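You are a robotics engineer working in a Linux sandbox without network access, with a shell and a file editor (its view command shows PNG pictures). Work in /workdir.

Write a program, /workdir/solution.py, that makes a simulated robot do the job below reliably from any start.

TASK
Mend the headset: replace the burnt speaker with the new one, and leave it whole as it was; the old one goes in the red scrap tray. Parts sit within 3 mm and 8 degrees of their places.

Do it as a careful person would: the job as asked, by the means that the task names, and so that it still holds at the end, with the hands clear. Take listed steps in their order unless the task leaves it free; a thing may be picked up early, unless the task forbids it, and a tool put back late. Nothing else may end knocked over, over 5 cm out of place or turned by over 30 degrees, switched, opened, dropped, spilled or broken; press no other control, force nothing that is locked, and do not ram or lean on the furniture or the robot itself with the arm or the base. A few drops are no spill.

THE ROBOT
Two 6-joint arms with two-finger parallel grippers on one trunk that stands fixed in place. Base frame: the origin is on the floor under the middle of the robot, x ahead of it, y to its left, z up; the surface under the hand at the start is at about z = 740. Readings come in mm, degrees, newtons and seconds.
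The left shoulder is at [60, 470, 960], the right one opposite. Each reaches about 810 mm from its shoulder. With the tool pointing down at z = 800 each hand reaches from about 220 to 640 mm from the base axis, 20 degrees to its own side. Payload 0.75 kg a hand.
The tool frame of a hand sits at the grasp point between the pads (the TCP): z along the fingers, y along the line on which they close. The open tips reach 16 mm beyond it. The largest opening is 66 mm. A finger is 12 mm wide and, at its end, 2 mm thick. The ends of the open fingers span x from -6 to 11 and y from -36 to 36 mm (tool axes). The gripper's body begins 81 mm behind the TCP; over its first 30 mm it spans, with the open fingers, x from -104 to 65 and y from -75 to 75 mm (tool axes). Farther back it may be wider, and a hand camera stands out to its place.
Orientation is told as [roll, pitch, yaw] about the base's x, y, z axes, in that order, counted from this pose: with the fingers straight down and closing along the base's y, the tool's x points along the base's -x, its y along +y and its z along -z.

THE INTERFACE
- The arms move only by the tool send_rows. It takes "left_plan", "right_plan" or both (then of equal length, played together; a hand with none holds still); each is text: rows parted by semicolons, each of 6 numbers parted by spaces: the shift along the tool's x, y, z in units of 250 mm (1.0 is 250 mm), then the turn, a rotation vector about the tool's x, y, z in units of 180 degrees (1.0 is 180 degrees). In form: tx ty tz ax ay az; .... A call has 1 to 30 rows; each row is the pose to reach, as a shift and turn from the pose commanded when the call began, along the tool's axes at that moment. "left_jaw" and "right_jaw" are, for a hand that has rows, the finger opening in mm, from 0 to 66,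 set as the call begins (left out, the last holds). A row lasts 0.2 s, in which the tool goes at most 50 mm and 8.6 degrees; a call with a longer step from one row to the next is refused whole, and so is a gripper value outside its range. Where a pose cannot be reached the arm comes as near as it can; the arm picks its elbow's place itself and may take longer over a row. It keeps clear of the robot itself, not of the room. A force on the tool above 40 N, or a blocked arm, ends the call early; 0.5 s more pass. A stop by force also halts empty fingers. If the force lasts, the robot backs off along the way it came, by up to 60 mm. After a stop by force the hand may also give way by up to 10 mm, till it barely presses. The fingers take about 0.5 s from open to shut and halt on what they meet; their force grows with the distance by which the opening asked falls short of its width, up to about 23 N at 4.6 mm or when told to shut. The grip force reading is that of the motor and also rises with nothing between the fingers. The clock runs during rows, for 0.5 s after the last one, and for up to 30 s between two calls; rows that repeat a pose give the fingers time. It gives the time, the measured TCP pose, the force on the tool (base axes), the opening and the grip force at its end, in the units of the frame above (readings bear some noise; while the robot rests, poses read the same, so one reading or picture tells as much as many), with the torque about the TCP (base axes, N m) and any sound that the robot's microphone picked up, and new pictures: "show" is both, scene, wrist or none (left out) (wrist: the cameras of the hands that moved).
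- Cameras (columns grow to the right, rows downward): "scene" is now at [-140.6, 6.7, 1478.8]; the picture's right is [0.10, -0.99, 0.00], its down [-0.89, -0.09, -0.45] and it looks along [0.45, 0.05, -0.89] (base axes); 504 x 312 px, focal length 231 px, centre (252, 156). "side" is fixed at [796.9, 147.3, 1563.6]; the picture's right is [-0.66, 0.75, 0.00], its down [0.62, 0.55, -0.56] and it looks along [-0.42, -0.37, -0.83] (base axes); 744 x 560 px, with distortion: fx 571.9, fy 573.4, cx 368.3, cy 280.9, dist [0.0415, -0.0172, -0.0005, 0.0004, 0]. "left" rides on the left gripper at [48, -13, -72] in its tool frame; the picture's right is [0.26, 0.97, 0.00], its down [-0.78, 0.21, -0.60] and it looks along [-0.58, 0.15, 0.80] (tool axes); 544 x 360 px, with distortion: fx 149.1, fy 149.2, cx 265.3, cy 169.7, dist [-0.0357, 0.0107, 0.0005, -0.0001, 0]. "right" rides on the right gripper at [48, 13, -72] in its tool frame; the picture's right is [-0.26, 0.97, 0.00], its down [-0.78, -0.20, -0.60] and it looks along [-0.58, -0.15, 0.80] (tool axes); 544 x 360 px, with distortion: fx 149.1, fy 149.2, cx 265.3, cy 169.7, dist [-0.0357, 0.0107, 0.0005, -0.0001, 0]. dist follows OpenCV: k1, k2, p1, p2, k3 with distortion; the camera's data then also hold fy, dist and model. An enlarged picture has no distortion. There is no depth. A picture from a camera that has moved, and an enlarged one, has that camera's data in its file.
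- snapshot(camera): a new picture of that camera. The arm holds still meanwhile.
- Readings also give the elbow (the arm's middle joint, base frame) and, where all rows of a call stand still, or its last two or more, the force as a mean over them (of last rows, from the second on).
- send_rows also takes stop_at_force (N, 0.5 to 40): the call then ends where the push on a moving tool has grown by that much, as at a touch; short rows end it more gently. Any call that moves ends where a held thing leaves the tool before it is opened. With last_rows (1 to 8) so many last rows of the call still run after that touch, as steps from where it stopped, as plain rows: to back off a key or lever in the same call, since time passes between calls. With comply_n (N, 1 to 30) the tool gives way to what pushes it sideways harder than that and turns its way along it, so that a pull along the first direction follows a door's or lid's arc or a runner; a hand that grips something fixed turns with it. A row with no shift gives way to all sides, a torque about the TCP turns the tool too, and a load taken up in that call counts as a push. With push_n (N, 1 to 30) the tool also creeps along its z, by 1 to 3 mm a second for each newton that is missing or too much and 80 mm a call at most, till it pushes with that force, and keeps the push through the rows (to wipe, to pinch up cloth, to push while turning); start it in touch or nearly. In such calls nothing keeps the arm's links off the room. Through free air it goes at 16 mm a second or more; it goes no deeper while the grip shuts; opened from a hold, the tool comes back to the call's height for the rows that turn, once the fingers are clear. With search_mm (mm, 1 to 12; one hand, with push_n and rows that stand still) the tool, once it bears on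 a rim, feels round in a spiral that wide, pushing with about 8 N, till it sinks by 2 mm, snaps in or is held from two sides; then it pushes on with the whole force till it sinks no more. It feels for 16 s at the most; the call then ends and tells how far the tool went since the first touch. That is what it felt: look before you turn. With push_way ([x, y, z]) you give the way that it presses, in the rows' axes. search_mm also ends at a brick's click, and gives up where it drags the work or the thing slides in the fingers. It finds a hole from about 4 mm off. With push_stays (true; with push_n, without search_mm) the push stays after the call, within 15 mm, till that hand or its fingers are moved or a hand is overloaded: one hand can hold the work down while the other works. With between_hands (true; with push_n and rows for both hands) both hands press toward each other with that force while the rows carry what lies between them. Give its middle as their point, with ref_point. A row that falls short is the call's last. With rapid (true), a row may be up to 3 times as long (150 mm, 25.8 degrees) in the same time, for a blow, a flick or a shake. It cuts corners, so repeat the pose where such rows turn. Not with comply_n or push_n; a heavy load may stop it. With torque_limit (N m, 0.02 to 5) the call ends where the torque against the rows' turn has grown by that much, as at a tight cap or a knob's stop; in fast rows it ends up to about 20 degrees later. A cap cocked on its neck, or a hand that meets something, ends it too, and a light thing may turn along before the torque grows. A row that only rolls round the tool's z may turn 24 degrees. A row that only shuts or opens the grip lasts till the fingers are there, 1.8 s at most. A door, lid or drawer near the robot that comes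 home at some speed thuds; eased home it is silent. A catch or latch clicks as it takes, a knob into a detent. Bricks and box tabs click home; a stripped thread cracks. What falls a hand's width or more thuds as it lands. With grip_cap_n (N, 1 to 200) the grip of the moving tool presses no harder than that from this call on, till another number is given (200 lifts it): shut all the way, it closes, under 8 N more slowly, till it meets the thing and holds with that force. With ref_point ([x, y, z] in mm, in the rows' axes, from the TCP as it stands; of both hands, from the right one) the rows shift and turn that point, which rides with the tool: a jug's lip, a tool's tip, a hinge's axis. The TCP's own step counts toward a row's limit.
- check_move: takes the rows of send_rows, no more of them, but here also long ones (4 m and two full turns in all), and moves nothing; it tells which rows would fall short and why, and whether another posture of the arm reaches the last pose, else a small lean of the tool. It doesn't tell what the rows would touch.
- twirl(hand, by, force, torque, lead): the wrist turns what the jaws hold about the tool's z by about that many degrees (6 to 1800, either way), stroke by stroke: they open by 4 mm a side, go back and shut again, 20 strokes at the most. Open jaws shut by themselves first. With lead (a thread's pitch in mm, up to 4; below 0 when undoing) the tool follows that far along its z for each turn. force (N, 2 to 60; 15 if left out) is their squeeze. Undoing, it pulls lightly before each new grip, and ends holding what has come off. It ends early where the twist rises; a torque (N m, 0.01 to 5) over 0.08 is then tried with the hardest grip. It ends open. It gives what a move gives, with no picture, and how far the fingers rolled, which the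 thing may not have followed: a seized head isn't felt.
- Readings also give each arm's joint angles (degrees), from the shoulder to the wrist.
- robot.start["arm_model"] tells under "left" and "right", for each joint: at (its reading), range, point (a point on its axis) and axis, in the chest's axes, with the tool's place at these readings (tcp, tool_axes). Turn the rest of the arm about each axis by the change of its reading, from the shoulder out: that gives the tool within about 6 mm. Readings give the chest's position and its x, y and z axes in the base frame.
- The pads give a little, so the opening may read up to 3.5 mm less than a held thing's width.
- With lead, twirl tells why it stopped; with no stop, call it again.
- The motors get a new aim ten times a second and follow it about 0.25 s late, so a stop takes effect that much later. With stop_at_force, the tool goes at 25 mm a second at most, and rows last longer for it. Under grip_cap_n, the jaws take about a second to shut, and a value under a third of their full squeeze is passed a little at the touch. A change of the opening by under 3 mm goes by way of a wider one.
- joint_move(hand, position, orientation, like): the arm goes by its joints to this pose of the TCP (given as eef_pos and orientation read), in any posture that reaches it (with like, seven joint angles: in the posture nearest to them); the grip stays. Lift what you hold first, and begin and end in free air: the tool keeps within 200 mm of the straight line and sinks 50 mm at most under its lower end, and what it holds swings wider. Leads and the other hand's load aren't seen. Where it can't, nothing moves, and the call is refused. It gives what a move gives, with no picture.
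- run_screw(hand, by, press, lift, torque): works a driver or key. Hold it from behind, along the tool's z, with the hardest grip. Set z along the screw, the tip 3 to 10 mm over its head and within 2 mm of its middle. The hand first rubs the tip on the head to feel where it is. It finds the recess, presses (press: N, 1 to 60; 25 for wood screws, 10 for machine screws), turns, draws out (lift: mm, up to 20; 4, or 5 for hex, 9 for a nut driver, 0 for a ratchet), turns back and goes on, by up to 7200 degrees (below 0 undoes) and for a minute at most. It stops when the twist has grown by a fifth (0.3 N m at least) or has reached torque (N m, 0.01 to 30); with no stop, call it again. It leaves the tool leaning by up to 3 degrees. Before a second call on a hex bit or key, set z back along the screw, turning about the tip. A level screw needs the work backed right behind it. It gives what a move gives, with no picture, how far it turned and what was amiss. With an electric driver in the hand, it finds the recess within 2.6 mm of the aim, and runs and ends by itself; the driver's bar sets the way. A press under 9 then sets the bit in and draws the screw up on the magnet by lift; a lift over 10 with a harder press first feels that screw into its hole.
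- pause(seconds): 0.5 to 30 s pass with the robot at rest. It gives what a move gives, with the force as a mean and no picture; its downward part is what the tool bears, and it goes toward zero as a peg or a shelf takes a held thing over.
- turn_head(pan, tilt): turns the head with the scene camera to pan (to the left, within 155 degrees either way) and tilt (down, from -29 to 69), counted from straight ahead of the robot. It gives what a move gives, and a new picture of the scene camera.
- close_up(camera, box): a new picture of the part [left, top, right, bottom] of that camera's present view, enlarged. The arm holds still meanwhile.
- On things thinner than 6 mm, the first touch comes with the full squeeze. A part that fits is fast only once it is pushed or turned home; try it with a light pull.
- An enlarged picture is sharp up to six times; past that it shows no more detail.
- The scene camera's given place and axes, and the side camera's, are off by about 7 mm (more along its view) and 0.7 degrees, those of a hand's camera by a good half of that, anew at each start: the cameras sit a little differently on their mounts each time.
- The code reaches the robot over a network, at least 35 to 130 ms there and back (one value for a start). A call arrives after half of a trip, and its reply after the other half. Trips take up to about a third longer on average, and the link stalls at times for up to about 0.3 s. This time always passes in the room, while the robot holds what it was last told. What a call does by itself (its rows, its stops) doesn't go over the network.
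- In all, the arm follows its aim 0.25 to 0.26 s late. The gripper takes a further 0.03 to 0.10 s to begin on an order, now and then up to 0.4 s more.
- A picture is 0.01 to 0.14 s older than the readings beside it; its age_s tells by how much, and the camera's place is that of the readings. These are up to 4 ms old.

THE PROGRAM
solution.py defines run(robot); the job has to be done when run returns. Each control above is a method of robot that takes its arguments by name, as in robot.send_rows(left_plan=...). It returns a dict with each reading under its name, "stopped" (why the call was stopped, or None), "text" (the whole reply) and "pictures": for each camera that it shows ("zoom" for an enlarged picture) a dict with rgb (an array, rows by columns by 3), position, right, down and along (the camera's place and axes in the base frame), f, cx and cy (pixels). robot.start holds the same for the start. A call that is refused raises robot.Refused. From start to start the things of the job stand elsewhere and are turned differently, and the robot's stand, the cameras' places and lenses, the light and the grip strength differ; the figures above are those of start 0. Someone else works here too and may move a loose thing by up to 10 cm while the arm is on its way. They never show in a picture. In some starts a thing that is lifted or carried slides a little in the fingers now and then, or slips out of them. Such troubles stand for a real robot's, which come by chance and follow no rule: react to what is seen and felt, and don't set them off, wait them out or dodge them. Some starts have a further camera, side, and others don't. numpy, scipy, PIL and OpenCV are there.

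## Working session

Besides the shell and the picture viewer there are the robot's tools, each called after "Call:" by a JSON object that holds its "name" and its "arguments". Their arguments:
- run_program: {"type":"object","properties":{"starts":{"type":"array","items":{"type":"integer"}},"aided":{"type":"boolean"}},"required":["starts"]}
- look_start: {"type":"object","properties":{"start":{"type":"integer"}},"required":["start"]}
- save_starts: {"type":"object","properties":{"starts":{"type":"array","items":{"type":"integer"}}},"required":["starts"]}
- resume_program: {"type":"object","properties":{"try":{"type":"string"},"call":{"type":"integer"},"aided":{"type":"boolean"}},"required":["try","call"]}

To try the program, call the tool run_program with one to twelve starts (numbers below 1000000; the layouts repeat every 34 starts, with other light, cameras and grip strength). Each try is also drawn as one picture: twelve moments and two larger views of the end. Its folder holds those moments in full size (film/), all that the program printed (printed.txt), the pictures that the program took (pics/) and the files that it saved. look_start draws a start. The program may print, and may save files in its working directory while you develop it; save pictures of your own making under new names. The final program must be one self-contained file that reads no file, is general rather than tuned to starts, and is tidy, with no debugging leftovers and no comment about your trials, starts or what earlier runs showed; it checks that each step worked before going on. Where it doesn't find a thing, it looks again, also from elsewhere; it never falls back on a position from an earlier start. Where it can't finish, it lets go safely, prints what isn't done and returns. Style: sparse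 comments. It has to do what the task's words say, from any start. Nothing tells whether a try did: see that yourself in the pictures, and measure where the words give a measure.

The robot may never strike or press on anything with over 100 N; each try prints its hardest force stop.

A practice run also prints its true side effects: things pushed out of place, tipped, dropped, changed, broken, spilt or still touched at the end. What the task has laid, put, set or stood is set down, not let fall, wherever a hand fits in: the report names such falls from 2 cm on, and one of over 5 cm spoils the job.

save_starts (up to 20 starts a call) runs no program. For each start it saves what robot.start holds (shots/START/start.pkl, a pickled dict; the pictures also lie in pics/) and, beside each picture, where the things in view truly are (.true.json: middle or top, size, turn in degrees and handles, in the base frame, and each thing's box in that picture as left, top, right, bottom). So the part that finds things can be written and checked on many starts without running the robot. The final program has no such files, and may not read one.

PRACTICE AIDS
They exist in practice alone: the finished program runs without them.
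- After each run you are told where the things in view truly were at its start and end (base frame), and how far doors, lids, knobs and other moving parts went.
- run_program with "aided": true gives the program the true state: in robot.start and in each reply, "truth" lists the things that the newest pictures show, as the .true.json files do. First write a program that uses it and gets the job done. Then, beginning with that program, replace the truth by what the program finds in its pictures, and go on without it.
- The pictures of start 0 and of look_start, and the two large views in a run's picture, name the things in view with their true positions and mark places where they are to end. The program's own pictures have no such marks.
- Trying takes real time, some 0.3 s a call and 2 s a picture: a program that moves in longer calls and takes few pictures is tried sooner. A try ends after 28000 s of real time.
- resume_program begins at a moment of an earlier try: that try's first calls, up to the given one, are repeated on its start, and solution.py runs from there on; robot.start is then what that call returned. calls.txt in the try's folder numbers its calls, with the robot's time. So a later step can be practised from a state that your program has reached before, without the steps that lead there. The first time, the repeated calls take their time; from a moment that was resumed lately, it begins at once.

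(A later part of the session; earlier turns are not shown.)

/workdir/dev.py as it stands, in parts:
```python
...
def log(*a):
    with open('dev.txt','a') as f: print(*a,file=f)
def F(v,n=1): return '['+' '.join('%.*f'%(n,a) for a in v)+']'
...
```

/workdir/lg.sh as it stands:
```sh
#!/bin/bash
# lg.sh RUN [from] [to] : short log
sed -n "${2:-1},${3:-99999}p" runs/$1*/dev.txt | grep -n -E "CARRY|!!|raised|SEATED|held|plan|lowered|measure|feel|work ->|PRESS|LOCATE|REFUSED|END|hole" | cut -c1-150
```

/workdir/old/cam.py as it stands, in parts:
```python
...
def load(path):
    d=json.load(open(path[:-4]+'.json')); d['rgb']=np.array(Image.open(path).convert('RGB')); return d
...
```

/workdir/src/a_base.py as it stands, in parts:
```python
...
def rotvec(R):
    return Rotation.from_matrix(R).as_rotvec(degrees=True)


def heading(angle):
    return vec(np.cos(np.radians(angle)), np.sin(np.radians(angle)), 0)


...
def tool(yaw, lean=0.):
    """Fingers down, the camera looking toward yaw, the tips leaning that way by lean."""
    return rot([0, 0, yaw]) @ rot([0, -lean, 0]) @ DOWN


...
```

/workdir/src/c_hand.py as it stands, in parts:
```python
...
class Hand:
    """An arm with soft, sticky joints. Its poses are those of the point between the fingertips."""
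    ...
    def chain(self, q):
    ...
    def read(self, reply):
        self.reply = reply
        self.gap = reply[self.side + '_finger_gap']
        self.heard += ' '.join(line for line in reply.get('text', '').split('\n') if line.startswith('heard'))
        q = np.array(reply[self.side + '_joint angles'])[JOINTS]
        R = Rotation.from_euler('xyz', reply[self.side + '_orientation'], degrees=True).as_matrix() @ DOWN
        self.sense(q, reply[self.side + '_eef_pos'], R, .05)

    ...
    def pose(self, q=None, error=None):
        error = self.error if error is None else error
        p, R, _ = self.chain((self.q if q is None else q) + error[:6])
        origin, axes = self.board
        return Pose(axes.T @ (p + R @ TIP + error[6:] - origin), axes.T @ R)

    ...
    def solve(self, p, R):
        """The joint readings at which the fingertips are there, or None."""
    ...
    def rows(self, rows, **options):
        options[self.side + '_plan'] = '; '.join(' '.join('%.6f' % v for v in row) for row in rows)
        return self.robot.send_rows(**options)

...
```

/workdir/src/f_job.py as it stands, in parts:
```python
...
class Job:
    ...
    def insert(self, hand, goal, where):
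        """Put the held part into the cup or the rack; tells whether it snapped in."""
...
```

```bash
cd /workdir; ./lg.sh 039_start2 | awk -F: '$1>150' | grep -v "work ->\|hole filled" | cut -c1-140
```

```text
154: 101.0   held True [-0.4 -0.0 3.0] [134.0 96.8 778.3] t[-0.1 0.0] y60.5 TRUE [135 97 775] t0 y-30.0
159: 103.5   lowered, short 8.7
162: 103.5   held True [-0.1 -0.0 2.8] [133.9 96.7 773.2] t[1.7 1.3] y60.6 TRUE [135 97 770] t1 y-29.0
164: 103.5   feel tip -> held [0.8 -0.3 0.8]
168: 105.3   held True [0.7 -0.3 1.3] [132.5 98.3 778.7] t[1.0 0.5] y60.6 TRUE [134 97 774] t2 y-29.0
172: 107.2   lowered, short 11.8
175: 107.2   held True [0.8 -0.3 1.2] [133.8 95.1 776.4] t[1.2 1.1] y60.7 TRUE [135 94 772] t1 y-29.0
177: 107.2   feel tip -> held [-0.0 -0.0 3.3]
181: 109.1   held True [-0.2 -0.0 2.9] [134.7 95.2 777.2] t[1.0 1.2] y60.7 TRUE [135 95 774] t1 y-29.0
188: 113.1   lowered, short 0.5
195: 117.7  measure True [133.3 96.9 765.2] t[0.4 0.6] y0.1 TRUE [134 97 762] t0 y-29.0
196: 117.7 === CARRY pin call 128
198: 117.7   plan left cost 1.7 yaw -40 lean 23 turn 0 off [0.0 -0.1 3.7] goal [133.4 56.9 765.0]
208: 124.4   measure True [-24.8 23.5 774.0] t[0.8 -0.0] y-0.3 TRUE [-23 24 772] t2 y-90.0
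213: 128.0   lowered, short -0.7
225: 137.9    !!  heard: pop
238: 143.2   held True [1.9 0.1 3.1] [128.7 56.0 785.0] t[5.5 5.9] y-0.5 TRUE [130 56 782] t8 y-96.0
245: 146.2   held True [2.0 0.1 2.8] [133.4 57.2 779.2] t[1.9 0.7] y-0.3 TRUE [135 58 777] t2 y-96.0
250: 148.8   lowered, short 11.2
253: 148.8   held True [2.4 0.0 2.8] [134.9 54.5 774.7] t[1.6 1.8] y-0.4 TRUE [137 55 772] t1 y-96.0
255: 148.8   feel tip -> held [1.8 0.2 4.2]
259: 150.5   held True [1.5 0.3 3.8] [135.6 53.6 779.0] t[0.4 0.1] y-0.6 TRUE [136 54 777] t1 y-97.0
264: 151.5   held True [1.5 0.2 3.8] [133.9 56.5 776.8] t[1.0 -0.7] y-0.6 TRUE [135 58 775] t1 y-97.0
271: 155.6   lowered, short 1.7
278: 159.5  measure True [133.5 56.0 763.2] t[0.7 -0.8] y0.6 TRUE [134 57 762] t0 y-98.0
279: 159.5 === CARRY pin call 182
281: 159.5   plan left cost 7.2 yaw -130 lean 15 turn 70 off [-1.9 -2.4 3.7] goal [132.3 175.9 764.6]
291: 166.4   measure True [-22.8 -23.3 773.8] t[1.3 -0.0] y-0.2 TRUE [-23 -23 771] t1 y-90.0
294: 168.3   lowered, short 8.2
296: 169.9   raised Lost 
300: 172.3   plan left cost 8.1 yaw -130 lean 15 turn 70 off [-1.9 -2.4 3.6] goal [132.3 175.9 764.6]
307: 176.5   measure True [-23.0 -23.3 773.4] t[1.3 -0.0] y-0.2 TRUE [-23 -23 771] t1 y-90.0
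311: 179.4   lowered, short -1.3
323: 189.2    !!  heard: pop
336: 195.2   held True [3.7 -0.1 3.2] [130.7 174.2 787.9] t[0.2 -2.1] y69.3 TRUE [131 173 785] t1 y-22.0
342: 197.4   held True [3.7 -0.2 3.1] [133.4 176.6 777.5] t[0.9 -1.0] y69.2 TRUE [134 176 774] t0 y-22.0
347: 200.0   lowered, short 9.3
350: 200.0   held True [4.1 -0.1 2.7] [134.4 177.7 773.9] t[4.0 2.6] y69.2 TRUE [135 176 771] t3 y-25.0
352: 200.0   feel tip -> held [4.1 -0.1 2.7]
356: 201.7   held True [3.9 -0.1 2.7] [133.4 177.5 779.4] t[2.9 2.6] y69.1 TRUE [134 176 776] t4 y-26.0
361: 202.8   held True [3.9 -0.0 2.7] [135.0 178.0 780.6] t[-0.3 -0.6] y68.9 TRUE [136 177 778] t0 y-26.0
369: 207.6   lowered, short 1.1
376: 212.1  measure True [133.8 177.9 764.6] t[-0.3 0.3] y-0.1 TRUE [134 177 762] t0 y-26.0
377: 212.1 === CARRY pin call 247
379: 212.1   plan left cost 4.1 yaw -50 lean 15 turn 0 off [1.9 -2.4 3.6] goal [133.7 137.9 764.8]
389: 218.7   measure True [22.4 -24.1 772.6] t[1.3 0.1] y-0.3 TRUE [23 -23 771] t1 y-90.0
394: 222.2   lowered, short -0.7
410: 235.0    !!  heard: pop
423: 240.9   held True [4.8 0.1 1.4] [130.3 136.4 788.4] t[9.6 8.8] y-0.5 TRUE [131 136 786] t13 y-84.0
430: 244.1   held True [4.9 0.1 1.1] [132.4 137.4 777.8] t[0.9 1.5] y-0.2 TRUE [133 137 776] t2 y-82.0
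437: 248.1   lowered, short 0.5
444: 252.0  measure True [133.1 137.4 764.5] t[0.1 0.2] y-0.0 TRUE [134 137 762] t0 y-82.0
445: 252.0 === CARRY plate call 297
447: 252.0   plan left cost 1.2 yaw -50 lean 11 turn 0 off [0.0 -0.0 0.7] goal [-1.0 192.0 757.0]
456: 258.3   measure True [-0.5 0.1 777.1] t[1.1 0.1] y-0.4 TRUE [0 0 775] t1 y-91.0
462: 262.5   lowered, short -0.8
476: 271.9   held True [1.3 0.1 2.6] [-2.8 193.0 766.7] t[0.2 0.3] y-0.6 TRUE [-2 192 765] t0 y-91.0
479: 273.8   lowered, short 3.2
490: 277.5   measure True [-0.4 191.6 758.9] t[0.3 0.0] y-0.2 TRUE [0 191 757] t0 y-90.0
491: 277.5 === CARRY gasket call 328
493: 277.5   plan left cost 0.7 yaw -50 lean 7 turn 0 off [-0.0 0.0 -1.0] goal [-81.0 222.0 754.5]
502: 284.8   measure True [-0.5 -0.3 778.7] t[0.8 0.2] y-0.3 TRUE [1 0 776] t1 y-91.0
508: 289.2   lowered, short 0.9
522: 300.8   held True [0.2 0.1 0.4] [-81.0 223.6 764.7] t[-1.1 0.1] y-0.5 TRUE [-80 223 762] t1 y-91.0
525: 302.9   lowered, short 3.8
532: 306.8   measure True [-79.0 220.9 756.6] t[-0.1 -0.6] y-0.4 TRUE [-77 220 754] t0 y-91.0
533: 306.8 === CARRY burnt speaker call 359
535: 306.8   plan right cost 1.5 yaw 50 lean 17 turn 0 off [0.0 -0.0 2.2] goal [-110.0 -258.0 762.0]
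552: 322.1   measure True [-1.4 -0.9 772.9] t[0.8 0.4] y-0.4 TRUE [0 1 770] t1 y-92.0
556: 325.7   lowered, short 0.1
572: 339.5   held True [0.2 0.3 2.6] [-111.7 -252.4 773.5] t[0.4 0.5] y-0.4 TRUE [-110 -251 771] t0 y-92.0
575: 342.2   lowered, short 2.5
584: 346.9   measure True [-111.5 -251.5 764.5] t[0.1 -0.4] y-0.3 TRUE [-110 -250 762] t0 y-93.0
585: 346.9 === CARRY new speaker call 400
587: 346.9   plan left cost 1.3 yaw -60 lean 17 turn 0 off [-0.0 0.0 2.2] goal [-1.6 -1.8 773.4]
602: 356.6   measure True [-99.8 -106.6 758.0] t[0.1 1.0] y0.0 TRUE [-99 -105 758] t0 y-99.0
606: 359.5   lowered, short -0.2
616: 366.3   held True [-1.9 0.2 -0.9] [-3.8 -1.3 793.2] t[2.0 -1.0] y0.3 TRUE [-3 -1 793] t2 y-99.0
621: 367.5   held True [-1.7 -0.0 -1.3] [-2.3 1.2 784.6] t[1.5 0.4] y-0.1 TRUE [-1 2 783] t1 y-99.0
626: 370.1   lowered, short 2.9
633: 373.9  SEATED True [-1.0 0.7 772.4] t[0.2 -0.6] y-0.5 TRUE [0 1 770] t1 y-99.0 cup [-1.0 1.3 771.7] t[0.9 0.1] y-0.4
634: 373.9 === CARRY gasket call 431
636: 373.9   plan left cost 0.8 yaw -60 lean 8 turn 0 off [0.0 -0.0 -1.0] goal [-1.0 1.2 778.7]
646: 380.0   measure True [-78.9 221.3 756.7] t[-0.2 -0.6] y-0.4 TRUE [-77 220 754] t0 y-91.0
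650: 382.9   lowered, short -0.1
661: 390.6   held True [0.5 -0.1 -1.7] [-3.9 -0.3 794.5] t[1.3 0.3] y-0.4 TRUE [-3 0 793] t2 y-91.0
667: 392.1   held True [0.4 -0.2 -1.8] [-1.6 1.9 788.2] t[1.3 0.4] y-0.2 TRUE [0 2 787] t2 y-91.0
671: 394.0   lowered, short 1.3
678: 397.9  SEATED True [-0.7 1.3 778.7] t[0.3 0.2] y-0.5 TRUE [1 1 776] t1 y-91.0 cup [-0.9 1.3 772.4] t[1.1 0.1] y-0.4
679: 397.9 === CARRY plate call 458
681: 397.9   plan left cost 1.4 yaw -50 lean 8 turn -0 off [0.0 -0.0 0.5] goal [-0.9 1.2 778.4]
695: 404.1   measure True [-0.4 191.5 759.0] t[0.4 0.1] y-0.2 TRUE [0 191 757] t0 y-90.0
699: 409.7   lowered, short -0.3
710: 417.8   held True [0.8 0.0 2.7] [0.5 1.3 798.0] t[0.8 0.3] y1.7 TRUE [1 2 796] t1 y-88.0
716: 419.8   held True [0.8 0.0 2.7] [-1.9 2.2 792.4] t[1.2 -0.1] y-0.4 TRUE [-1 2 790] t1 y-91.0
721: 420.8   held True [0.7 0.1 2.7] [-2.1 1.6 786.9] t[1.0 -1.7] y-0.7 TRUE [-1 2 785] t2 y-91.0
725: 422.6   lowered, short 8.2
729: 424.1   held True [0.3 0.1 2.6] [-2.7 1.2 786.6] t[-2.8 -5.3] y-0.6 TRUE [-2 2 785] t6 y-91.0
736: 426.9   held True [0.3 0.1 2.7] [-3.3 1.3 788.5] t[1.1 -3.0] y-0.8 TRUE [-3 2 786] t3 y-91.0
740: 428.6   lowered, short 10.9
744: 430.2   held True [0.5 0.3 1.6] [-3.7 0.5 788.0] t[2.4 -4.1] y-0.1 TRUE [-3 1 786] t5 y-90.0
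749: 431.4   held True [0.6 0.3 1.4] [-3.2 2.1 787.5] t[1.0 -2.7] y-0.4 TRUE [-3 2 786] t3 y-91.0
752: 432.4   lowered, short 11.9
756: 433.9   held True [0.6 0.3 1.0] [-2.9 0.5 790.5] t[-1.8 -5.3] y-0.5 TRUE [-2 1 789] t6 y-91.0
761: 435.1   held True [0.6 0.3 1.1] [-3.9 1.3 789.0] t[0.6 -3.4] y-0.7 TRUE [-3 2 787] t3 y-91.0
765: 436.8   lowered, short 8.9
769: 438.4   held True [1.0 0.2 -0.5] [-3.9 2.1 788.3] t[-2.6 -9.0] y0.4 TRUE [-3 2 786] t10 y-90.0
771: 438.4   raised Trouble the left arm cannot reach [ -3.  -0. 788.]
772: 438.4  raised Trouble the left arm cannot reach [ -3.  -0. 788.]
782: 443.2  held True [0.7 0.2 2.1] [-2.4 193.1 763.6] t[-2.4 3.3] y-0.1 TRUE [-2 192 762] t5 y-90.0
785: 445.2  lowered, short 3.7
796: 449.1  measure True [-1.8 191.1 759.2] t[0.4 -0.3] y0.8 TRUE [-1 190 757] t0 y-89.0
799:END real 812 s, calls 525
```

```bash
cd /workdir; sed -n '150,160p;166,173p;243,251p;288,295p;340,348p;700,730p' runs/039_start2/dev.txt | cut -c1-140
```

```text
  99.6     fit RACK_TOP [133.7 116.5 765.2] t[-0.1 -0.2] y0.0 d [-0.7 0.2 1.9] q0.82
 101.0   l go [133.0 97.7 781.1] miss [0.4 0.2 0.1]  
 101.0   zoom #18 call 104
 101.0     fit HELD_PIN [134.0 96.9 784.3] t[-0.1 0.0] y-59.6 d [0.1 0.0 -0.8] q0.96
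 101.0   held True [-0.4 -0.0 3.0] [134.0 96.8 778.3] t[-0.1 0.0] y60.5 TRUE [135 97 775] t0 y-30.0
 101.0     fit RACK_TOP [133.5 116.6 765.4] t[-0.0 0.1] y-0.0 d [-0.2 0.1 0.2] q0.85
 102.0   l go [132.8 97.8 778.2] miss [-0.5 0.8 -1.1] f0.0 
 102.8   l go [132.8 97.8 775.4] miss [0.7 -0.2 0.6] f0.0 
 103.5   l go [132.8 97.8 772.6] miss [0.5 -0.3 3.1] f0.0 
 103.5   lowered, short 8.7
 103.5   zoom #19 call 108
 105.3   zoom #20 call 111
 105.3     fit HELD_PIN [132.5 98.2 784.7] t[1.0 0.5] y-59.5 d [0.2 -0.3 -1.2] q0.88
 105.3   held True [0.7 -0.3 1.3] [132.5 98.3 778.7] t[1.0 0.5] y60.6 TRUE [134 97 774] t2 y-29.0
 105.3     fit RACK_TOP [133.6 116.8 765.8] t[0.4 0.3] y0.1 d [0.0 0.2 0.4] q0.86
 106.4   l go [133.9 96.8 777.4] miss [-0.0 -1.9 1.7] f0.0 
 107.2   l go [133.9 96.8 774.6] miss [0.3 -2.0 3.4] f0.0 
 107.2   lowered, short 11.8
 107.2   zoom #21 call 114
 146.2   zoom #28 call 163
 146.2     fit HELD_PIN [133.4 57.0 785.2] t[1.9 0.7] y-40.0 d [0.1 0.0 -0.8] q0.72
 146.2   held True [2.0 0.1 2.8] [133.4 57.2 779.2] t[1.9 0.7] y-0.3 TRUE [135 58 777] t2 y-96.0
 146.2     fit RACK_TOP [132.7 115.9 765.3] t[0.5 -0.5] y0.7 d [0.2 -0.8 -0.2] q0.88
 147.2   l go [133.6 55.7 780.0] miss [0.1 -0.1 0.4] f0.0 
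 148.0   l go [133.6 55.7 777.5] miss [1.4 -0.7 2.4] f0.0 
 148.8   l go [133.6 55.7 774.9] miss [1.6 -1.4 3.5] f0.0 
 148.8   lowered, short 11.2
 148.8   zoom #29 call 167
 166.4   zoom #34 call 190
 166.4     fit PLATE [0.7 -0.7 777.4] t[1.3 -0.0] y-0.2 d [1.8 -0.7 0.5] q1.00
 166.4     fit PIN[1:2] [-22.8 -23.3 773.8] t[1.3 -0.2] y-0.2 d [-0.4 0.1 0.4] q0.74
 166.4   measure True [-22.8 -23.3 773.8] t[1.3 -0.0] y-0.2 TRUE [-23 -23 771] t1 y-90.0
 167.6   l go [-24.7 -25.7 787.3] miss [0.6 1.0 0.5]  
 168.3   l go [-24.7 -25.7 782.6] miss [2.3 -0.9 3.0] f0.0 
 168.3   lowered, short 8.2
 169.9   l go [-22.4 -26.6 801.5] miss [-0.2 -0.9 -0.7]  
 197.4   zoom #39 call 226
 197.4     fit HELD_PIN [133.3 176.5 783.5] t[0.9 -1.0] y-60.4 d [0.1 -0.3 0.9] q0.82
 197.4   held True [3.7 -0.2 3.1] [133.4 176.6 777.5] t[0.9 -1.0] y69.2 TRUE [134 176 774] t0 y-22.0
 197.4     fit RACK_TOP [134.4 117.5 764.7] t[0.4 -0.3] y0.1 d [0.2 -0.0 0.4] q0.87
 198.4   l go [135.8 175.2 778.8] miss [-0.2 -0.5 -0.0] f0.0 
 199.2   l go [135.8 175.2 776.1] miss [0.8 -0.7 2.0] f0.0 
 200.0   l go [135.8 175.2 773.5] miss [0.6 -0.4 4.0] f0.0 
 200.0   lowered, short 9.3
 200.0   zoom #40 call 230
 412.3   grip 0 -> 50.5
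 413.8   l go [-0.2 190.9 767.0] miss [-0.3 0.1 -1.3]  
 413.8  INSERT
 414.7   l go [-0.6 191.0 802.0] miss [-1.1 -0.5 -0.3]  
 415.9   l go [15.7 92.0 802.0] miss [-1.6 0.2 -0.6]  
 417.1   l go [-0.7 0.5 802.0] miss [-2.4 -0.3 -1.2]  
 417.8   l go [-0.7 0.5 798.8] miss [2.6 0.9 1.3]  
 417.8   look #82 (178, 232) jump [-1.2 -0.5 0.7]
 417.8   zoom #83 call 477
 417.8     fit PLATE [0.5 1.3 798.0] t[0.8 0.3] y1.7 d [0.2 -0.2 2.8] q0.86
 417.8   held True [0.8 0.0 2.7] [0.5 1.3 798.0] t[0.8 0.3] y1.7 TRUE [1 2 796] t1 y-88.0
 417.8     fit CUP [-1.3 1.1 772.4] t[0.9 -0.1] y-0.6 d [-0.4 -0.2 -0.0] q0.81
 419.0   l go [-1.2 0.6 795.6] miss [0.3 1.3 -3.4]  
 419.8   l go [-1.2 0.6 795.6] miss [-0.6 0.9 -0.6]  
 419.8   zoom #84 call 480
 419.8     fit PLATE [-1.9 2.2 792.4] t[1.2 -0.1] y-0.4 d [-0.0 0.0 -0.0] q0.87
 419.8   held True [0.8 0.0 2.7] [-1.9 2.2 792.4] t[1.2 -0.1] y-0.4 TRUE [-1 2 790] t1 y-91.0
 419.8     fit CUP [-2.9 1.2 768.3] t[1.0 -1.6] y-0.6 d [-1.5 0.1 -4.1] q0.88
 420.8   l go [-2.9 0.7 791.5] miss [1.1 0.5 -1.7]  
 420.8   zoom #85 call 482
 420.8     fit PLATE [-2.1 1.6 786.9] t[1.0 -1.7] y-0.7 d [-0.1 0.0 0.1] q0.84
 420.8   held True [0.7 0.1 2.7] [-2.1 1.6 786.9] t[1.0 -1.7] y-0.7 TRUE [-1 2 785] t2 y-91.0
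 420.8     fit CUP [-3.0 1.0 767.8] t[0.9 -2.2] y-0.7 d [-0.1 -0.2 -0.4] q0.89
 421.9   l go [-3.2 0.6 785.2] miss [1.0 -0.3 1.6] f0.0 
 422.6   l go [-3.2 0.6 780.7] miss [1.0 0.0 3.7] f0.0 
 422.6   lowered, short 8.2
 424.1   l go [-3.2 0.6 791.1] miss [0.6 0.4 -1.8]  
 424.1   zoom #86 call 487
 424.1     fit PLATE [-2.7 1.2 786.6] t[-2.8 -5.3] y-0.6 d [-0.4 0.1 -0.2] q0.81
 424.1   held True [0.3 0.1 2.6] [-2.7 1.2 786.6] t[-2.8 -5.3] y-0.6 TRUE [-2 2 785] t6 y-91.0
 424.1     fit CUP [-3.1 1.2 768.2] t[1.0 -2.7] y-0.7 d [-0.1 0.1 0.3] q0.86
```

```bash
cd /workdir; ./lg.sh 039_start8 | grep -v "work ->\|hole filled" | cut -c1-130 | head -120 | awk 'NR<14 || NR>24'
```

```text
5:   5.3 LOCATE ['new speaker']
11:   5.3 === CARRY ear pad call 6
13:   5.3   plan right cost 0.4 yaw 50 lean -0 turn 0 off [-27.6 23.1 2.0] goal [-61.0 -238.0 764.0]
27:  22.6   measure False [1.7 2.7 785.1] t[0.0 0.0] y0.0 TRUE [0 0 780] t0 y-90.0
28:  22.6   raised Lost 
32:  27.4   plan right cost 0.4 yaw 50 lean -0 turn 0 off [-27.6 23.1 2.0] goal [-61.0 -238.0 764.0]
39:  31.1   measure True [-2.9 4.6 784.8] t[0.0 0.0] y0.0 TRUE [0 0 780] t0 y-90.0
40:  31.1   plan right cost 0.5 yaw 60 lean -0 turn 0 off [-31.2 18.0 2.0] goal [-61.0 -238.0 764.0]
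45:  33.7   measure True [-3.4 3.6 785.6] t[0.0 0.0] y0.0 TRUE [0 0 780] t0 y-90.0
50:  38.6   lowered, short -0.7
61:  48.8    !!  heard: pop
75:  55.2   held True [-2.0 -35.8 1.7] [-62.8 -242.0 767.7] t[-1.3 0.6] y-2.9 TRUE [-62 -245 767] t1 y-94.0
77:  57.3   lowered, short 2.3
162: 116.7   plan right cost 1.6 yaw 80 lean 3 turn 0 off [-0.0 -0.0 -1.6] goal [79.0 -68.0 754.5]
169: 119.2   measure True [-0.5 -0.2 780.8] t[-0.2 0.4] y3.1 TRUE [0 1 780] t1 y-90.0
173: 122.2   lowered, short -0.5
174: 124.9   !!  heard: snap
183: 130.7    !!  heard: pop
195: 136.0   held True [-2.1 -0.1 -3.7] [74.8 -68.7 764.5] t[1.9 1.0] y3.8 TRUE [75 -67 764] t2 y-89.0
198: 138.1   lowered, short 4.1
205: 142.1   measure True [76.7 -67.0 754.9] t[-1.2 0.1] y3.4 TRUE [77 -65 755] t0 y-88.0
206: 142.1 === CARRY pin call 146
208: 142.1   plan left cost 4.7 yaw -120 lean 20 turn 50 off [0.0 0.0 3.7] goal [134.4 136.3 762.8]
225: 165.2   measure True [23.4 23.6 774.5] t[0.6 0.2] y-0.2 TRUE [24 24 772] t1 y-90.0
229: 169.0   lowered, short 0.5
242: 180.6    !!  heard: pop
254: 185.2   held True [1.8 -0.1 4.3] [133.0 136.4 786.2] t[0.5 0.3] y52.9 TRUE [133 136 784] t1 y-37.0
259: 186.7   held True [1.7 -0.0 4.4] [133.2 136.3 778.1] t[-0.1 0.1] y52.8 TRUE [133 136 775] t0 y-37.0
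264: 189.6   lowered, short 8.3
267: 189.6   held True [1.8 -0.0 4.3] [134.3 137.1 773.0] t[0.9 -0.2] y53.0 TRUE [134 136 770] t0 y-37.0
269: 189.6   feel tip -> held [2.8 -0.3 1.6]
273: 191.6   held True [2.6 -0.3 2.4] [132.8 138.3 779.8] t[-2.5 -1.8] y52.7 TRUE [134 137 775] t0 y-38.0
278: 192.8   held True [2.6 -0.4 2.3] [133.7 136.8 779.3] t[-0.0 -0.3] y52.7 TRUE [135 135 775] t3 y-38.0
282: 194.8   lowered, short 11.7
285: 194.8   held True [3.0 -0.4 2.3] [134.6 136.2 775.9] t[2.6 1.2] y52.8 TRUE [135 135 772] t7 y-38.0
287: 194.8   feel tip -> held [2.6 -0.3 3.3]
291: 196.8   held True [2.9 -0.3 2.9] [134.0 136.1 778.2] t[5.9 3.3] y52.7 TRUE [135 135 775] t7 y-38.0
296: 198.2   held True [2.8 -0.3 3.0] [132.1 137.0 778.5] t[-0.4 -0.5] y52.3 TRUE [133 136 775] t0 y-38.0
301: 200.9   lowered, short 10.5
304: 200.9   held True [2.5 -0.2 3.1] [134.4 135.7 775.1] t[-3.0 -2.3] y52.7 TRUE [135 135 772] t2 y-38.0
306: 200.9   feel tip -> held [2.6 -0.3 2.9]
310: 202.9   held True [3.1 -0.3 2.7] [134.2 137.3 779.8] t[1.3 -0.2] y52.6 TRUE [135 136 776] t3 y-38.0
316: 206.5   lowered, short 5.8
323: 211.2  measure True [133.4 137.2 765.4] t[-0.2 0.3] y-0.1 TRUE [134 137 762] t0 y-40.0
324: 211.2 === CARRY pin call 220
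326: 211.2   plan left cost 1.4 yaw -50 lean 19 turn 0 off [0.0 -0.0 3.7] goal [133.5 177.2 765.3]
336: 217.5   measure True [-24.3 24.1 774.1] t[0.8 -0.3] y-0.5 TRUE [-23 24 772] t1 y-90.0
341: 221.5   lowered, short 0.8
353: 232.0    !!  heard: pop
365: 236.7   held True [3.1 -0.1 3.9] [131.4 176.6 786.5] t[6.7 5.1] y-0.4 TRUE [132 176 784] t10 y-88.0
372: 240.0   held True [3.1 -0.1 3.9] [132.4 177.4 778.5] t[0.4 1.2] y-0.7 TRUE [133 176 776] t2 y-88.0
379: 244.4   lowered, short 0.2
386: 248.6  measure True [133.2 178.1 765.4] t[-0.3 0.3] y-0.2 TRUE [134 177 762] t0 y-88.0
387: 248.6 === CARRY pin call 263
389: 248.6   plan right cost 8.7 yaw 60 lean 25 turn -10 off [-0.8 -1.4 3.7] goal [132.8 58.1 766.0]
402: 261.5   measure True [-25.0 -24.6 773.3] t[0.7 -0.7] y-0.5 TRUE [-23 -22 771] t1 y-91.0
406: 264.4   lowered, short 0.6
419: 275.8    !!  heard: pop
431: 282.1   held True [-0.2 0.6 3.0] [131.6 54.2 785.8] t[-4.7 4.2] y-10.6 TRUE [133 57 782] t8 y-101.0
437: 284.7   held True [0.2 0.6 2.6] [132.0 53.3 776.8] t[-3.6 3.6] y-10.8 TRUE [134 57 774] t7 y-101.0
442: 286.0   held True [0.1 0.6 2.6] [131.1 53.5 777.3] t[0.4 0.1] y-10.5 TRUE [133 57 775] t2 y-101.0
445: 287.1   lowered, short 14.2
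448: 287.1   held True [0.1 0.6 2.6] [132.4 54.4 777.3] t[0.3 -0.2] y-10.5 TRUE [135 58 775] t2 y-101.0
450: 287.1   feel tip -> held [-1.6 -0.1 7.3]
454: 289.1   held True [-1.5 0.1 6.6] [136.0 57.1 778.6] t[-1.3 0.7] y-10.4 TRUE [136 58 779] t2 y-101.0
460: 291.2   held True [-1.8 -0.2 6.2] [132.3 52.9 778.4] t[2.1 0.3] y-10.3 TRUE [132 54 778] t2 y-101.0
465: 294.0   lowered, short 9.8
468: 294.0   held True [-2.0 -0.3 6.5] [133.8 53.7 772.6] t[1.7 -3.3] y-10.3 TRUE [133 55 772] t2 y-101.0
470: 294.0   feel tip -> held [-2.0 -0.3 6.5]
474: 296.1   held True [-1.4 0.0 6.6] [132.7 52.4 777.8] t[-3.0 0.2] y-10.6 TRUE [132 54 778] t2 y-101.0
479: 297.3   held True [-1.7 -0.2 6.1] [131.3 51.6 776.6] t[2.3 0.2] y-10.4 TRUE [130 53 776] t2 y-101.0
484: 298.6   held True [-1.7 -0.2 6.1] [131.9 52.9 779.8] t[0.7 0.2] y-10.7 TRUE [131 54 779] t1 y-101.0
490: 302.2   lowered, short 9.6
493: 302.2   held True [-1.7 -0.2 6.2] [133.3 53.2 772.7] t[-0.2 -1.1] y-10.8 TRUE [132 55 772] t1 y-101.0
495: 302.2   feel tip -> held [-0.8 0.2 3.8]
499: 304.2   held True [-0.5 0.3 4.3] [131.4 51.7 779.3] t[-1.5 -0.2] y-10.8 TRUE [133 54 778] t1 y-101.0
505: 308.0   lowered, short 9.2
508: 308.0   held True [-0.7 0.2 4.4] [132.9 53.2 772.4] t[1.6 -1.9] y-10.8 TRUE [134 56 771] t1 y-101.0
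510: 308.0   feel tip -> held [0.5 0.7 1.0]
514: 310.1   held True [0.6 0.8 1.4] [129.3 51.3 779.5] t[1.9 -2.0] y-10.5 TRUE [133 55 777] t1 y-101.0
519: 311.3   held True [0.8 0.8 1.6] [130.5 52.9 776.7] t[-0.9 0.6] y-10.7 TRUE [134 57 774] t3 y-101.0
526: 315.8   lowered, short 2.2
533: 319.9  measure True [132.4 53.8 764.2] t[0.1 0.1] y-0.1 TRUE [134 57 762] t0 y-101.0
534: 319.9 === CARRY pin call 348
536: 319.9   plan left cost 4.2 yaw -50 lean 20 turn 0 off [1.9 -2.3 3.7] goal [132.4 93.8 764.3]
549: 331.7   measure True [23.2 -23.7 773.0] t[0.8 -0.0] y-0.9 TRUE [24 -22 771] t1 y-91.0
553: 334.7   lowered, short -1.5
569: 349.0    !!  heard: pop
582: 354.3   held True [5.0 0.0 0.9] [126.8 91.4 789.5] t[13.5 10.8] y-1.2 TRUE [127 92 787] t17 y-85.0
588: 357.2   held True [4.9 -0.0 0.9] [132.9 95.5 778.7] t[-0.4 -0.8] y-1.1 TRUE [133 95 776] t0 y-84.0
593: 360.0   lowered, short 10.2
596: 360.0   held True [4.7 0.0 0.8] [135.3 95.1 774.7] t[-1.0 -1.8] y-1.2 TRUE [135 95 772] t1 y-84.0
598: 360.0   feel tip -> held [4.9 -0.0 0.2]
602: 361.9   held True [5.2 -0.0 0.4] [132.0 96.9 777.8] t[0.8 0.4] y-0.7 TRUE [133 97 775] t2 y-83.0
606: 364.1   lowered, short 11.0
609: 364.1   held True [5.2 -0.1 0.3] [132.9 93.6 775.5] t[0.3 -0.8] y-1.0 TRUE [133 93 772] t1 y-84.0
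611: 364.1   feel tip -> held [4.9 0.1 1.5]
615: 366.1   held True [4.9 0.1 1.2] [133.3 93.1 778.9] t[0.4 -0.4] y-0.6 TRUE [133 93 777] t1 y-83.0
620: 367.2   held True [4.8 0.1 1.2] [133.4 95.0 778.1] t[-0.0 -1.1] y-0.8 TRUE [133 95 776] t1 y-83.0
625: 370.0   lowered, short 9.5
628: 370.0   held True [4.7 0.1 1.3] [135.2 95.4 773.5] t[-0.7 -1.4] y-0.9 TRUE [135 96 771] t0 y-83.0
630: 370.0   feel tip -> held [4.7 0.1 1.3]
634: 372.0   held True [4.9 0.1 1.3] [134.7 95.7 778.6] t[-0.0 -0.7] y-0.8 TRUE [134 96 776] t0 y-83.0
639: 374.8   lowered, short 9.3
642: 374.8   held True [4.8 0.1 1.2] [135.1 95.6 773.2] t[-0.5 -0.9] y-0.7 TRUE [135 96 771] t1 y-83.0
644: 374.8   feel tip -> held [4.8 0.1 1.2]
648: 376.7   held True [5.0 0.1 1.1] [134.9 96.8 778.5] t[1.4 0.4] y-0.6 TRUE [135 97 776] t1 y-83.0
653: 377.9   held True [5.0 0.1 1.2] [134.6 96.2 778.3] t[0.1 -1.0] y-0.8 TRUE [134 96 776] t1 y-83.0
658: 380.9   lowered, short 9.2
```

```bash
cd /workdir; cat plot.py; cat > mv.py <<'E'
from dev import *
def moves(run):
    out=[]
    for fn in sorted(glob.glob('/workdir/runs/%s*/moves.pkl'%run)):
        f=open(fn,'rb')
        while True:
            try: d=pickle.load(f); d['run']=fn.split('/')[-2]; out.append(d)
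            except EOFError: break
    return out
if __name__=='__main__':
    M=moves(sys.argv[1]); a,b=float(sys.argv[2]),float(sys.argv[3])
    for m in M:
        if a<=m['t']<=b: print('%6.1f %s %.1f'%(m['t'],m['side'][0],m['t']-m['t0']),'dc',F(m['c']-m['c0'],2),'dq',F(m['q']-m['q0'],2),'off',F(m['q']-m['c'],2),'miss',F(m['q']-m['go'][0],2),m['go'][1])
E
python3 mv.py 039_start2 140 160; python3 mv.py 039_start2 161 170
```

```text
import cv2,numpy as np
from PIL import Image
COL=[(200,0,0),(0,130,0),(0,0,220),(200,120,0),(150,0,150),(0,150,150),(90,90,90)]
def panel(series,title='',w=500,h=380,lines=True):
    im=np.full((h,w,3),255,np.uint8)
    X=np.concatenate([np.asarray(s[0],float) for s in series]); Y=np.concatenate([np.asarray(s[1],float) for s in series])
    x0,x1,y0,y1=X.min(),X.max()+1e-9,Y.min(),Y.max()+1e-9
    fx=lambda x:(50+(np.asarray(x)-x0)/(x1-x0)*(w-60)); fy=lambda y:(h-25-(np.asarray(y)-y0)/(y1-y0)*(h-45))
    def ticks(a,b):
        s=10**np.floor(np.log10((b-a)/4)); s*=1 if (b-a)/s<9 else 2 if (b-a)/s<18 else 5
        return np.arange(np.ceil(a/s)*s,b,s)
    for t in ticks(x0,x1): cv2.line(im,(int(fx(t)),20),(int(fx(t)),h-25),(220,)*3); cv2.putText(im,'%.4g'%round(t,6),(int(fx(t))-10,h-8),0,.38,(0,0,0),1,cv2.LINE_AA)
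    for t in ticks(y0,y1): cv2.line(im,(50,int(fy(t))),(w-10,int(fy(t))),(220,)*3); cv2.putText(im,'%.4g'%round(t,6),(2,int(fy(t))+4),0,.38,(0,0,0),1,cv2.LINE_AA)
    for k,s in enumerate(series):
        p=np.c_[fx(s[0]),fy(s[1])].round().astype(np.int32)
        if lines: cv2.polylines(im,[p],False,COL[k%7],1,cv2.LINE_AA)
        for q in p: cv2.circle(im,tuple(int(v) for v in q),2,COL[k%7],-1)
    cv2.putText(im,title,(55,14),0,.5,(0,0,0),1,cv2.LINE_AA); return im
def grid(ps,cols,out='/workdir/pics/m1.png'):
    ps=list(ps)
    while len(ps)%cols: ps.append(ps[0]*0+255)
    Image.fromarray(np.vstack([np.hstack(ps[i:i+cols]) for i in range(0,len(ps),cols)])).save(out)
 140.3 l 0.8 dc [-0.03 -0.44 -0.11 0.19 0.52 -0.22] dq [0.00 -0.49 -0.07 -0.00 0.40 -0.21] off [0.01 2.00 0.91 -0.29 -0.20 0.12] miss [0.00 -0.06 0.03 -0.18 -0.12 -0.01] None
 141.3 l 1.0 dc [-8.05 9.76 -15.37 6.68 7.45 -12.83] dq [-8.30 8.01 -15.02 6.80 7.30 -12.61] off [-0.24 0.25 1.26 -0.17 -0.36 0.34] miss [-0.35 0.03 0.36 0.07 -0.19 0.22] None
 142.4 l 1.1 dc [-7.71 7.90 -15.67 6.35 7.55 -12.75] dq [-7.81 7.90 -15.55 6.19 7.35 -12.80] off [-0.34 0.24 1.37 -0.33 -0.56 0.30] miss [-0.21 0.00 0.22 -0.14 -0.27 0.02] None
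 143.2 l 0.8 dc [0.29 1.52 1.30 0.13 -2.19 0.11] dq [0.51 1.41 0.41 0.13 -1.73 -0.18] off [-0.12 0.13 0.47 -0.33 -0.10 0.01] miss [0.30 -0.11 0.09 -0.04 0.06 -0.11] None
 144.7 l 1.5 dc [-0.44 -4.53 10.21 1.18 -14.63 -1.66] dq [-0.20 -2.70 9.72 1.47 -14.45 -1.84] off [0.14 2.33 0.01 0.06 0.32 -0.15] miss [0.22 0.35 -0.44 0.38 0.44 -0.44] None
 145.4 l 0.7 dc [-0.15 -0.25 0.31 -0.44 -0.26 0.56] dq [-0.15 -0.12 0.24 -0.12 -0.16 0.31] off [0.15 2.46 -0.06 0.39 0.42 -0.40] miss [0.07 0.24 -0.20 0.26 0.28 -0.13] None
 146.2 l 0.8 dc [-0.05 -0.17 0.14 -0.18 -0.17 0.09] dq [-0.01 -0.32 0.17 -0.97 -0.11 0.91] off [0.19 2.31 -0.03 -0.40 0.48 0.41] miss [0.06 -0.08 -0.03 -0.71 0.18 0.78] None
 147.2 l 1.0 dc [0.13 -0.28 1.82 0.53 -3.32 -0.41] dq [-0.02 -0.36 2.01 0.85 -3.56 -0.61] off [0.05 2.28 0.05 -0.15 0.28 0.22] miss [-0.01 -0.05 0.07 0.07 -0.13 -0.03] 0
 148.0 l 0.8 dc [-0.00 2.20 -1.03 -0.09 -0.29 0.09] dq [0.00 0.11 0.12 -0.17 -0.78 0.04] off [0.05 0.19 1.21 -0.23 -0.21 0.16] miss [-0.01 -0.23 0.20 -0.11 -0.62 0.03] 0
 148.8 l 0.8 dc [-0.00 0.28 -0.00 0.13 0.00 -0.02] dq [-0.01 0.27 -0.19 0.36 -0.09 -0.25] off [0.04 0.18 1.02 0.00 -0.30 -0.07] miss [-0.02 -0.24 0.00 0.22 -0.43 -0.21] 0
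 149.8 l 1.0 dc [-0.01 -1.95 0.50 0.07 -0.44 -0.10] dq [-0.05 0.13 -0.14 0.25 -0.26 -0.22] off [0.00 2.27 0.36 0.13 -0.11 -0.17] miss [-0.06 0.61 -0.16 0.47 -1.39 -0.46] None
 150.5 l 0.7 dc [0.01 -0.67 0.02 -0.23 1.15 0.26] dq [0.03 -0.63 0.01 0.32 0.99 -0.29] off [0.02 2.32 0.35 0.67 -0.27 -0.72] miss [-0.03 -0.02 -0.15 0.79 -0.40 -0.75] None
 151.5 l 1.0 dc [0.30 -0.50 2.15 -1.44 -2.34 0.96] dq [0.17 -0.45 1.53 -2.08 -1.34 1.55] off [-0.13 2.39 -0.25 0.02 0.70 -0.17] miss [-0.07 0.06 -0.23 -0.29 0.53 0.22] None
 152.5 l 1.0 dc [0.12 2.25 0.08 0.15 -0.67 -0.10] dq [0.05 0.16 0.52 0.08 -1.34 0.13] off [-0.16 0.30 0.15 -0.13 0.06 0.03] miss [-0.05 -0.14 0.33 -0.06 -0.43 0.13] 0
 153.3 l 0.8 dc [-0.00 0.30 -1.09 0.01 -0.01 -0.16] dq [0.05 0.34 -0.00 -0.01 -0.12 0.07] off [-0.11 0.34 1.23 -0.14 -0.05 0.26] miss [0.00 -0.10 0.33 -0.08 -0.25 0.21] 0
 154.1 l 0.8 dc [-0.12 0.31 -0.01 0.01 -0.59 -0.01] dq [-0.01 0.35 -0.56 0.10 0.03 -0.10] off [-0.00 0.38 0.68 -0.05 0.57 0.18] miss [-0.01 -0.06 -0.22 0.01 0.08 0.12] 0
 154.8 l 0.7 dc [-0.00 0.31 1.07 -0.08 -0.29 -0.01] dq [0.01 0.19 0.51 0.00 -0.97 0.01] off [0.01 0.26 0.12 0.03 -0.11 0.19] miss [0.00 -0.18 0.30 0.01 -0.60 0.14] 0
 155.6 l 0.8 dc [-0.00 0.31 -1.10 0.01 -0.00 -0.01] dq [0.05 0.30 -0.14 -0.49 -0.06 0.40] off [0.06 0.25 1.08 -0.47 -0.17 0.61] miss [0.05 -0.20 0.18 -0.49 -0.37 0.55] 0
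 157.9 l 0.8 dc [0.07 -1.80 0.51 -0.89 -0.29 1.00] dq [0.01 -0.01 -0.12 -0.18 0.20 0.13] off [0.02 2.16 0.24 -0.16 0.43 0.03] miss [0.01 0.56 -0.15 -0.19 -0.34 0.13] None
 158.7 l 0.8 dc [-0.00 -0.76 0.03 0.01 0.57 -0.01] dq [-0.02 -0.62 0.03 0.68 0.42 -0.52] off [0.00 2.31 0.24 0.51 0.28 -0.48] miss [-0.01 -0.06 -0.12 0.49 0.08 -0.39] None
 159.5 l 0.8 dc [0.00 -1.38 0.54 -0.07 1.37 0.13] dq [0.01 -1.54 0.62 0.10 0.51 -0.12] off [0.02 2.15 0.32 0.68 -0.58 -0.73] miss [0.01 -0.18 0.50 0.58 -0.84 -0.49] None
 161.7 l 0.8 dc [0.00 -2.56 -0.36 -0.02 2.66 0.02] dq [0.01 -2.28 -0.17 -0.59 2.00 0.92] off [0.05 2.21 0.86 -0.49 -0.34 0.58] miss [0.03 0.00 -0.29 -0.85 -0.23 0.97] None
 162.9 l 1.2 dc [5.66 5.97 -12.79 7.59 25.21 -40.98] dq [5.69 4.13 -12.49 7.98 25.12 -41.71] off [0.07 0.36 1.16 -0.09 -0.43 -0.15] miss [0.19 0.03 0.22 -0.33 -0.18 0.03] None
 164.2 l 1.3 dc [5.40 5.88 -12.40 8.30 22.62 -41.49] dq [5.37 6.04 -12.79 8.24 22.90 -41.16] off [0.04 0.52 0.77 -0.15 -0.15 0.18] miss [0.03 0.17 -0.33 -0.19 0.21 0.34] None
 165.0 l 0.8 dc [-0.22 1.13 1.92 0.28 -2.35 -0.82] dq [-0.13 1.30 0.74 0.17 -1.63 -0.86] off [0.13 0.68 -0.41 -0.26 0.56 0.14] miss [-0.11 0.21 -0.37 -0.18 0.53 0.06] None
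 167.6 l 1.2 dc [0.18 1.04 -2.26 -0.74 0.88 1.19] dq [0.06 0.84 -1.59 -0.47 0.86 1.37] off [-0.10 0.36 1.08 -0.01 -0.12 -0.02] miss [-0.08 -0.26 0.39 -0.07 -0.21 0.34] None
 168.3 l 0.7 dc [0.06 0.57 -0.12 0.33 -0.69 -0.81] dq [0.02 0.31 -0.18 -0.01 -0.70 -0.40] off [-0.14 0.10 1.01 -0.35 -0.13 0.39] miss [-0.06 -0.33 0.06 -0.13 -0.38 0.10] 0
 169.1 l 0.8 dc [-0.16 -2.00 0.16 -0.34 -0.12 0.47] dq [0.02 0.03 -0.20 0.00 -0.28 -0.11] off [0.04 2.12 0.66 -0.00 -0.29 -0.20] miss [0.02 1.28 0.47 0.15 -2.13 -0.65] None
 169.9 l 0.8 dc [0.00 -1.44 -0.78 -0.17 1.88 0.57] dq [0.03 -1.15 -0.59 -0.09 2.03 0.72] off [0.07 2.41 0.84 0.08 -0.14 -0.05] miss [0.05 0.13 -0.11 0.07 -0.11 0.07] None
```

```bash
cd /workdir; cp solution.py stub.py; cat > solution.py <<'E'
import sys; sys.path.insert(0,'/workdir')
from dev import *
from S import *
def run(robot):
    h=Hand(robot,'left'); h.board=Pose(vec(423,20,0),np.eye(3))
    R=tool(-45,18); p=vec(60,100,860)
    def rowto(c):
        p0,R0,_=h.chain(h.command); p1,R1,_=h.chain(c)
        h.read(h.rows([np.r_[R0.T@(p1-p0)/250,rotvec(R0.T@R1)/180]])); h.command=c
    for name,step,dp in (('rows',1,0),('rows',3,0),('rows',3,.5),('jm',3,0),('jm',3,1)):
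        h.go(p+30*UP,R); h.go(p+8*UP,tool(-45,18+3*dp)); h.go(p,R); log(name,step,dp)
        q0=h.q.copy(); c0=h.command.copy(); P0,R0=h.pose()
        for k in range(1,13):
            Rk=rot(np.cross(heading(-45),UP)*-dp*k)@R0; q=h.solve(P0-step*k*UP,Rk); qa=h.q.copy()
            c=c0+q-q0; dc=c-h.command
            (rowto if name=='rows' else h.drive)(c)
            log(F(dc,2),F(h.q-qa-dc,2),F(h.pose().p-P0+step*k*UP,2),F(rotvec(h.pose().R@Rk.T),2))
E
```

```text
(no output)
```

Call:
{"name": "run_program", "arguments": {"starts": [2]}}

```text
start 2: the program ran to its end; ended at 59 s after 75 calls; force stops 0; side effects: none; picture: runs/040_start2/film.png
truly, at the start (base frame, mm): new speaker middle [324.0, -85.0, 758.0], turned -99.0 degrees; red dust screen middle [423.0, 20.0, 777.0], turned -90.0 degrees; black ear pad middle [423.0, 20.0, 780.0], turned -90.0 degrees; scrap top [312.0, -232.0, 755.0], turned -158.0 degrees; red scrap tray middle [312.0, -232.0, 760.0], turned -158.0 degrees; black headset middle [482.0, -49.0, 772.0], turned -90.0 degrees; blue project board middle [452.0, 2.0, 765.0], turned -90.0 degrees
truly, at the end (base frame, mm): new speaker middle [324.0, -85.0, 758.0], turned -99.0 degrees; red dust screen middle [423.0, 20.0, 777.0], turned -90.0 degrees; black ear pad middle [423.0, 20.0, 780.0], turned -90.0 degrees; scrap top [312.0, -232.0, 755.0], turned -158.0 degrees; blue project board middle [452.0, 2.0, 765.0], turned -90.0 degrees; black headset middle [482.0, -49.0, 772.0], turned -90.0 degrees; red scrap tray middle [312.0, -232.0, 760.0], turned -158.0 degrees; headset leaflet middle [782.0, -58.0, 873.0], turned -85.0 degrees; blue t-shirt middle [619.0, 464.0, 773.0]; cream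 basket middle [632.0, 470.0, 770.0], turned -90.0 degrees
```

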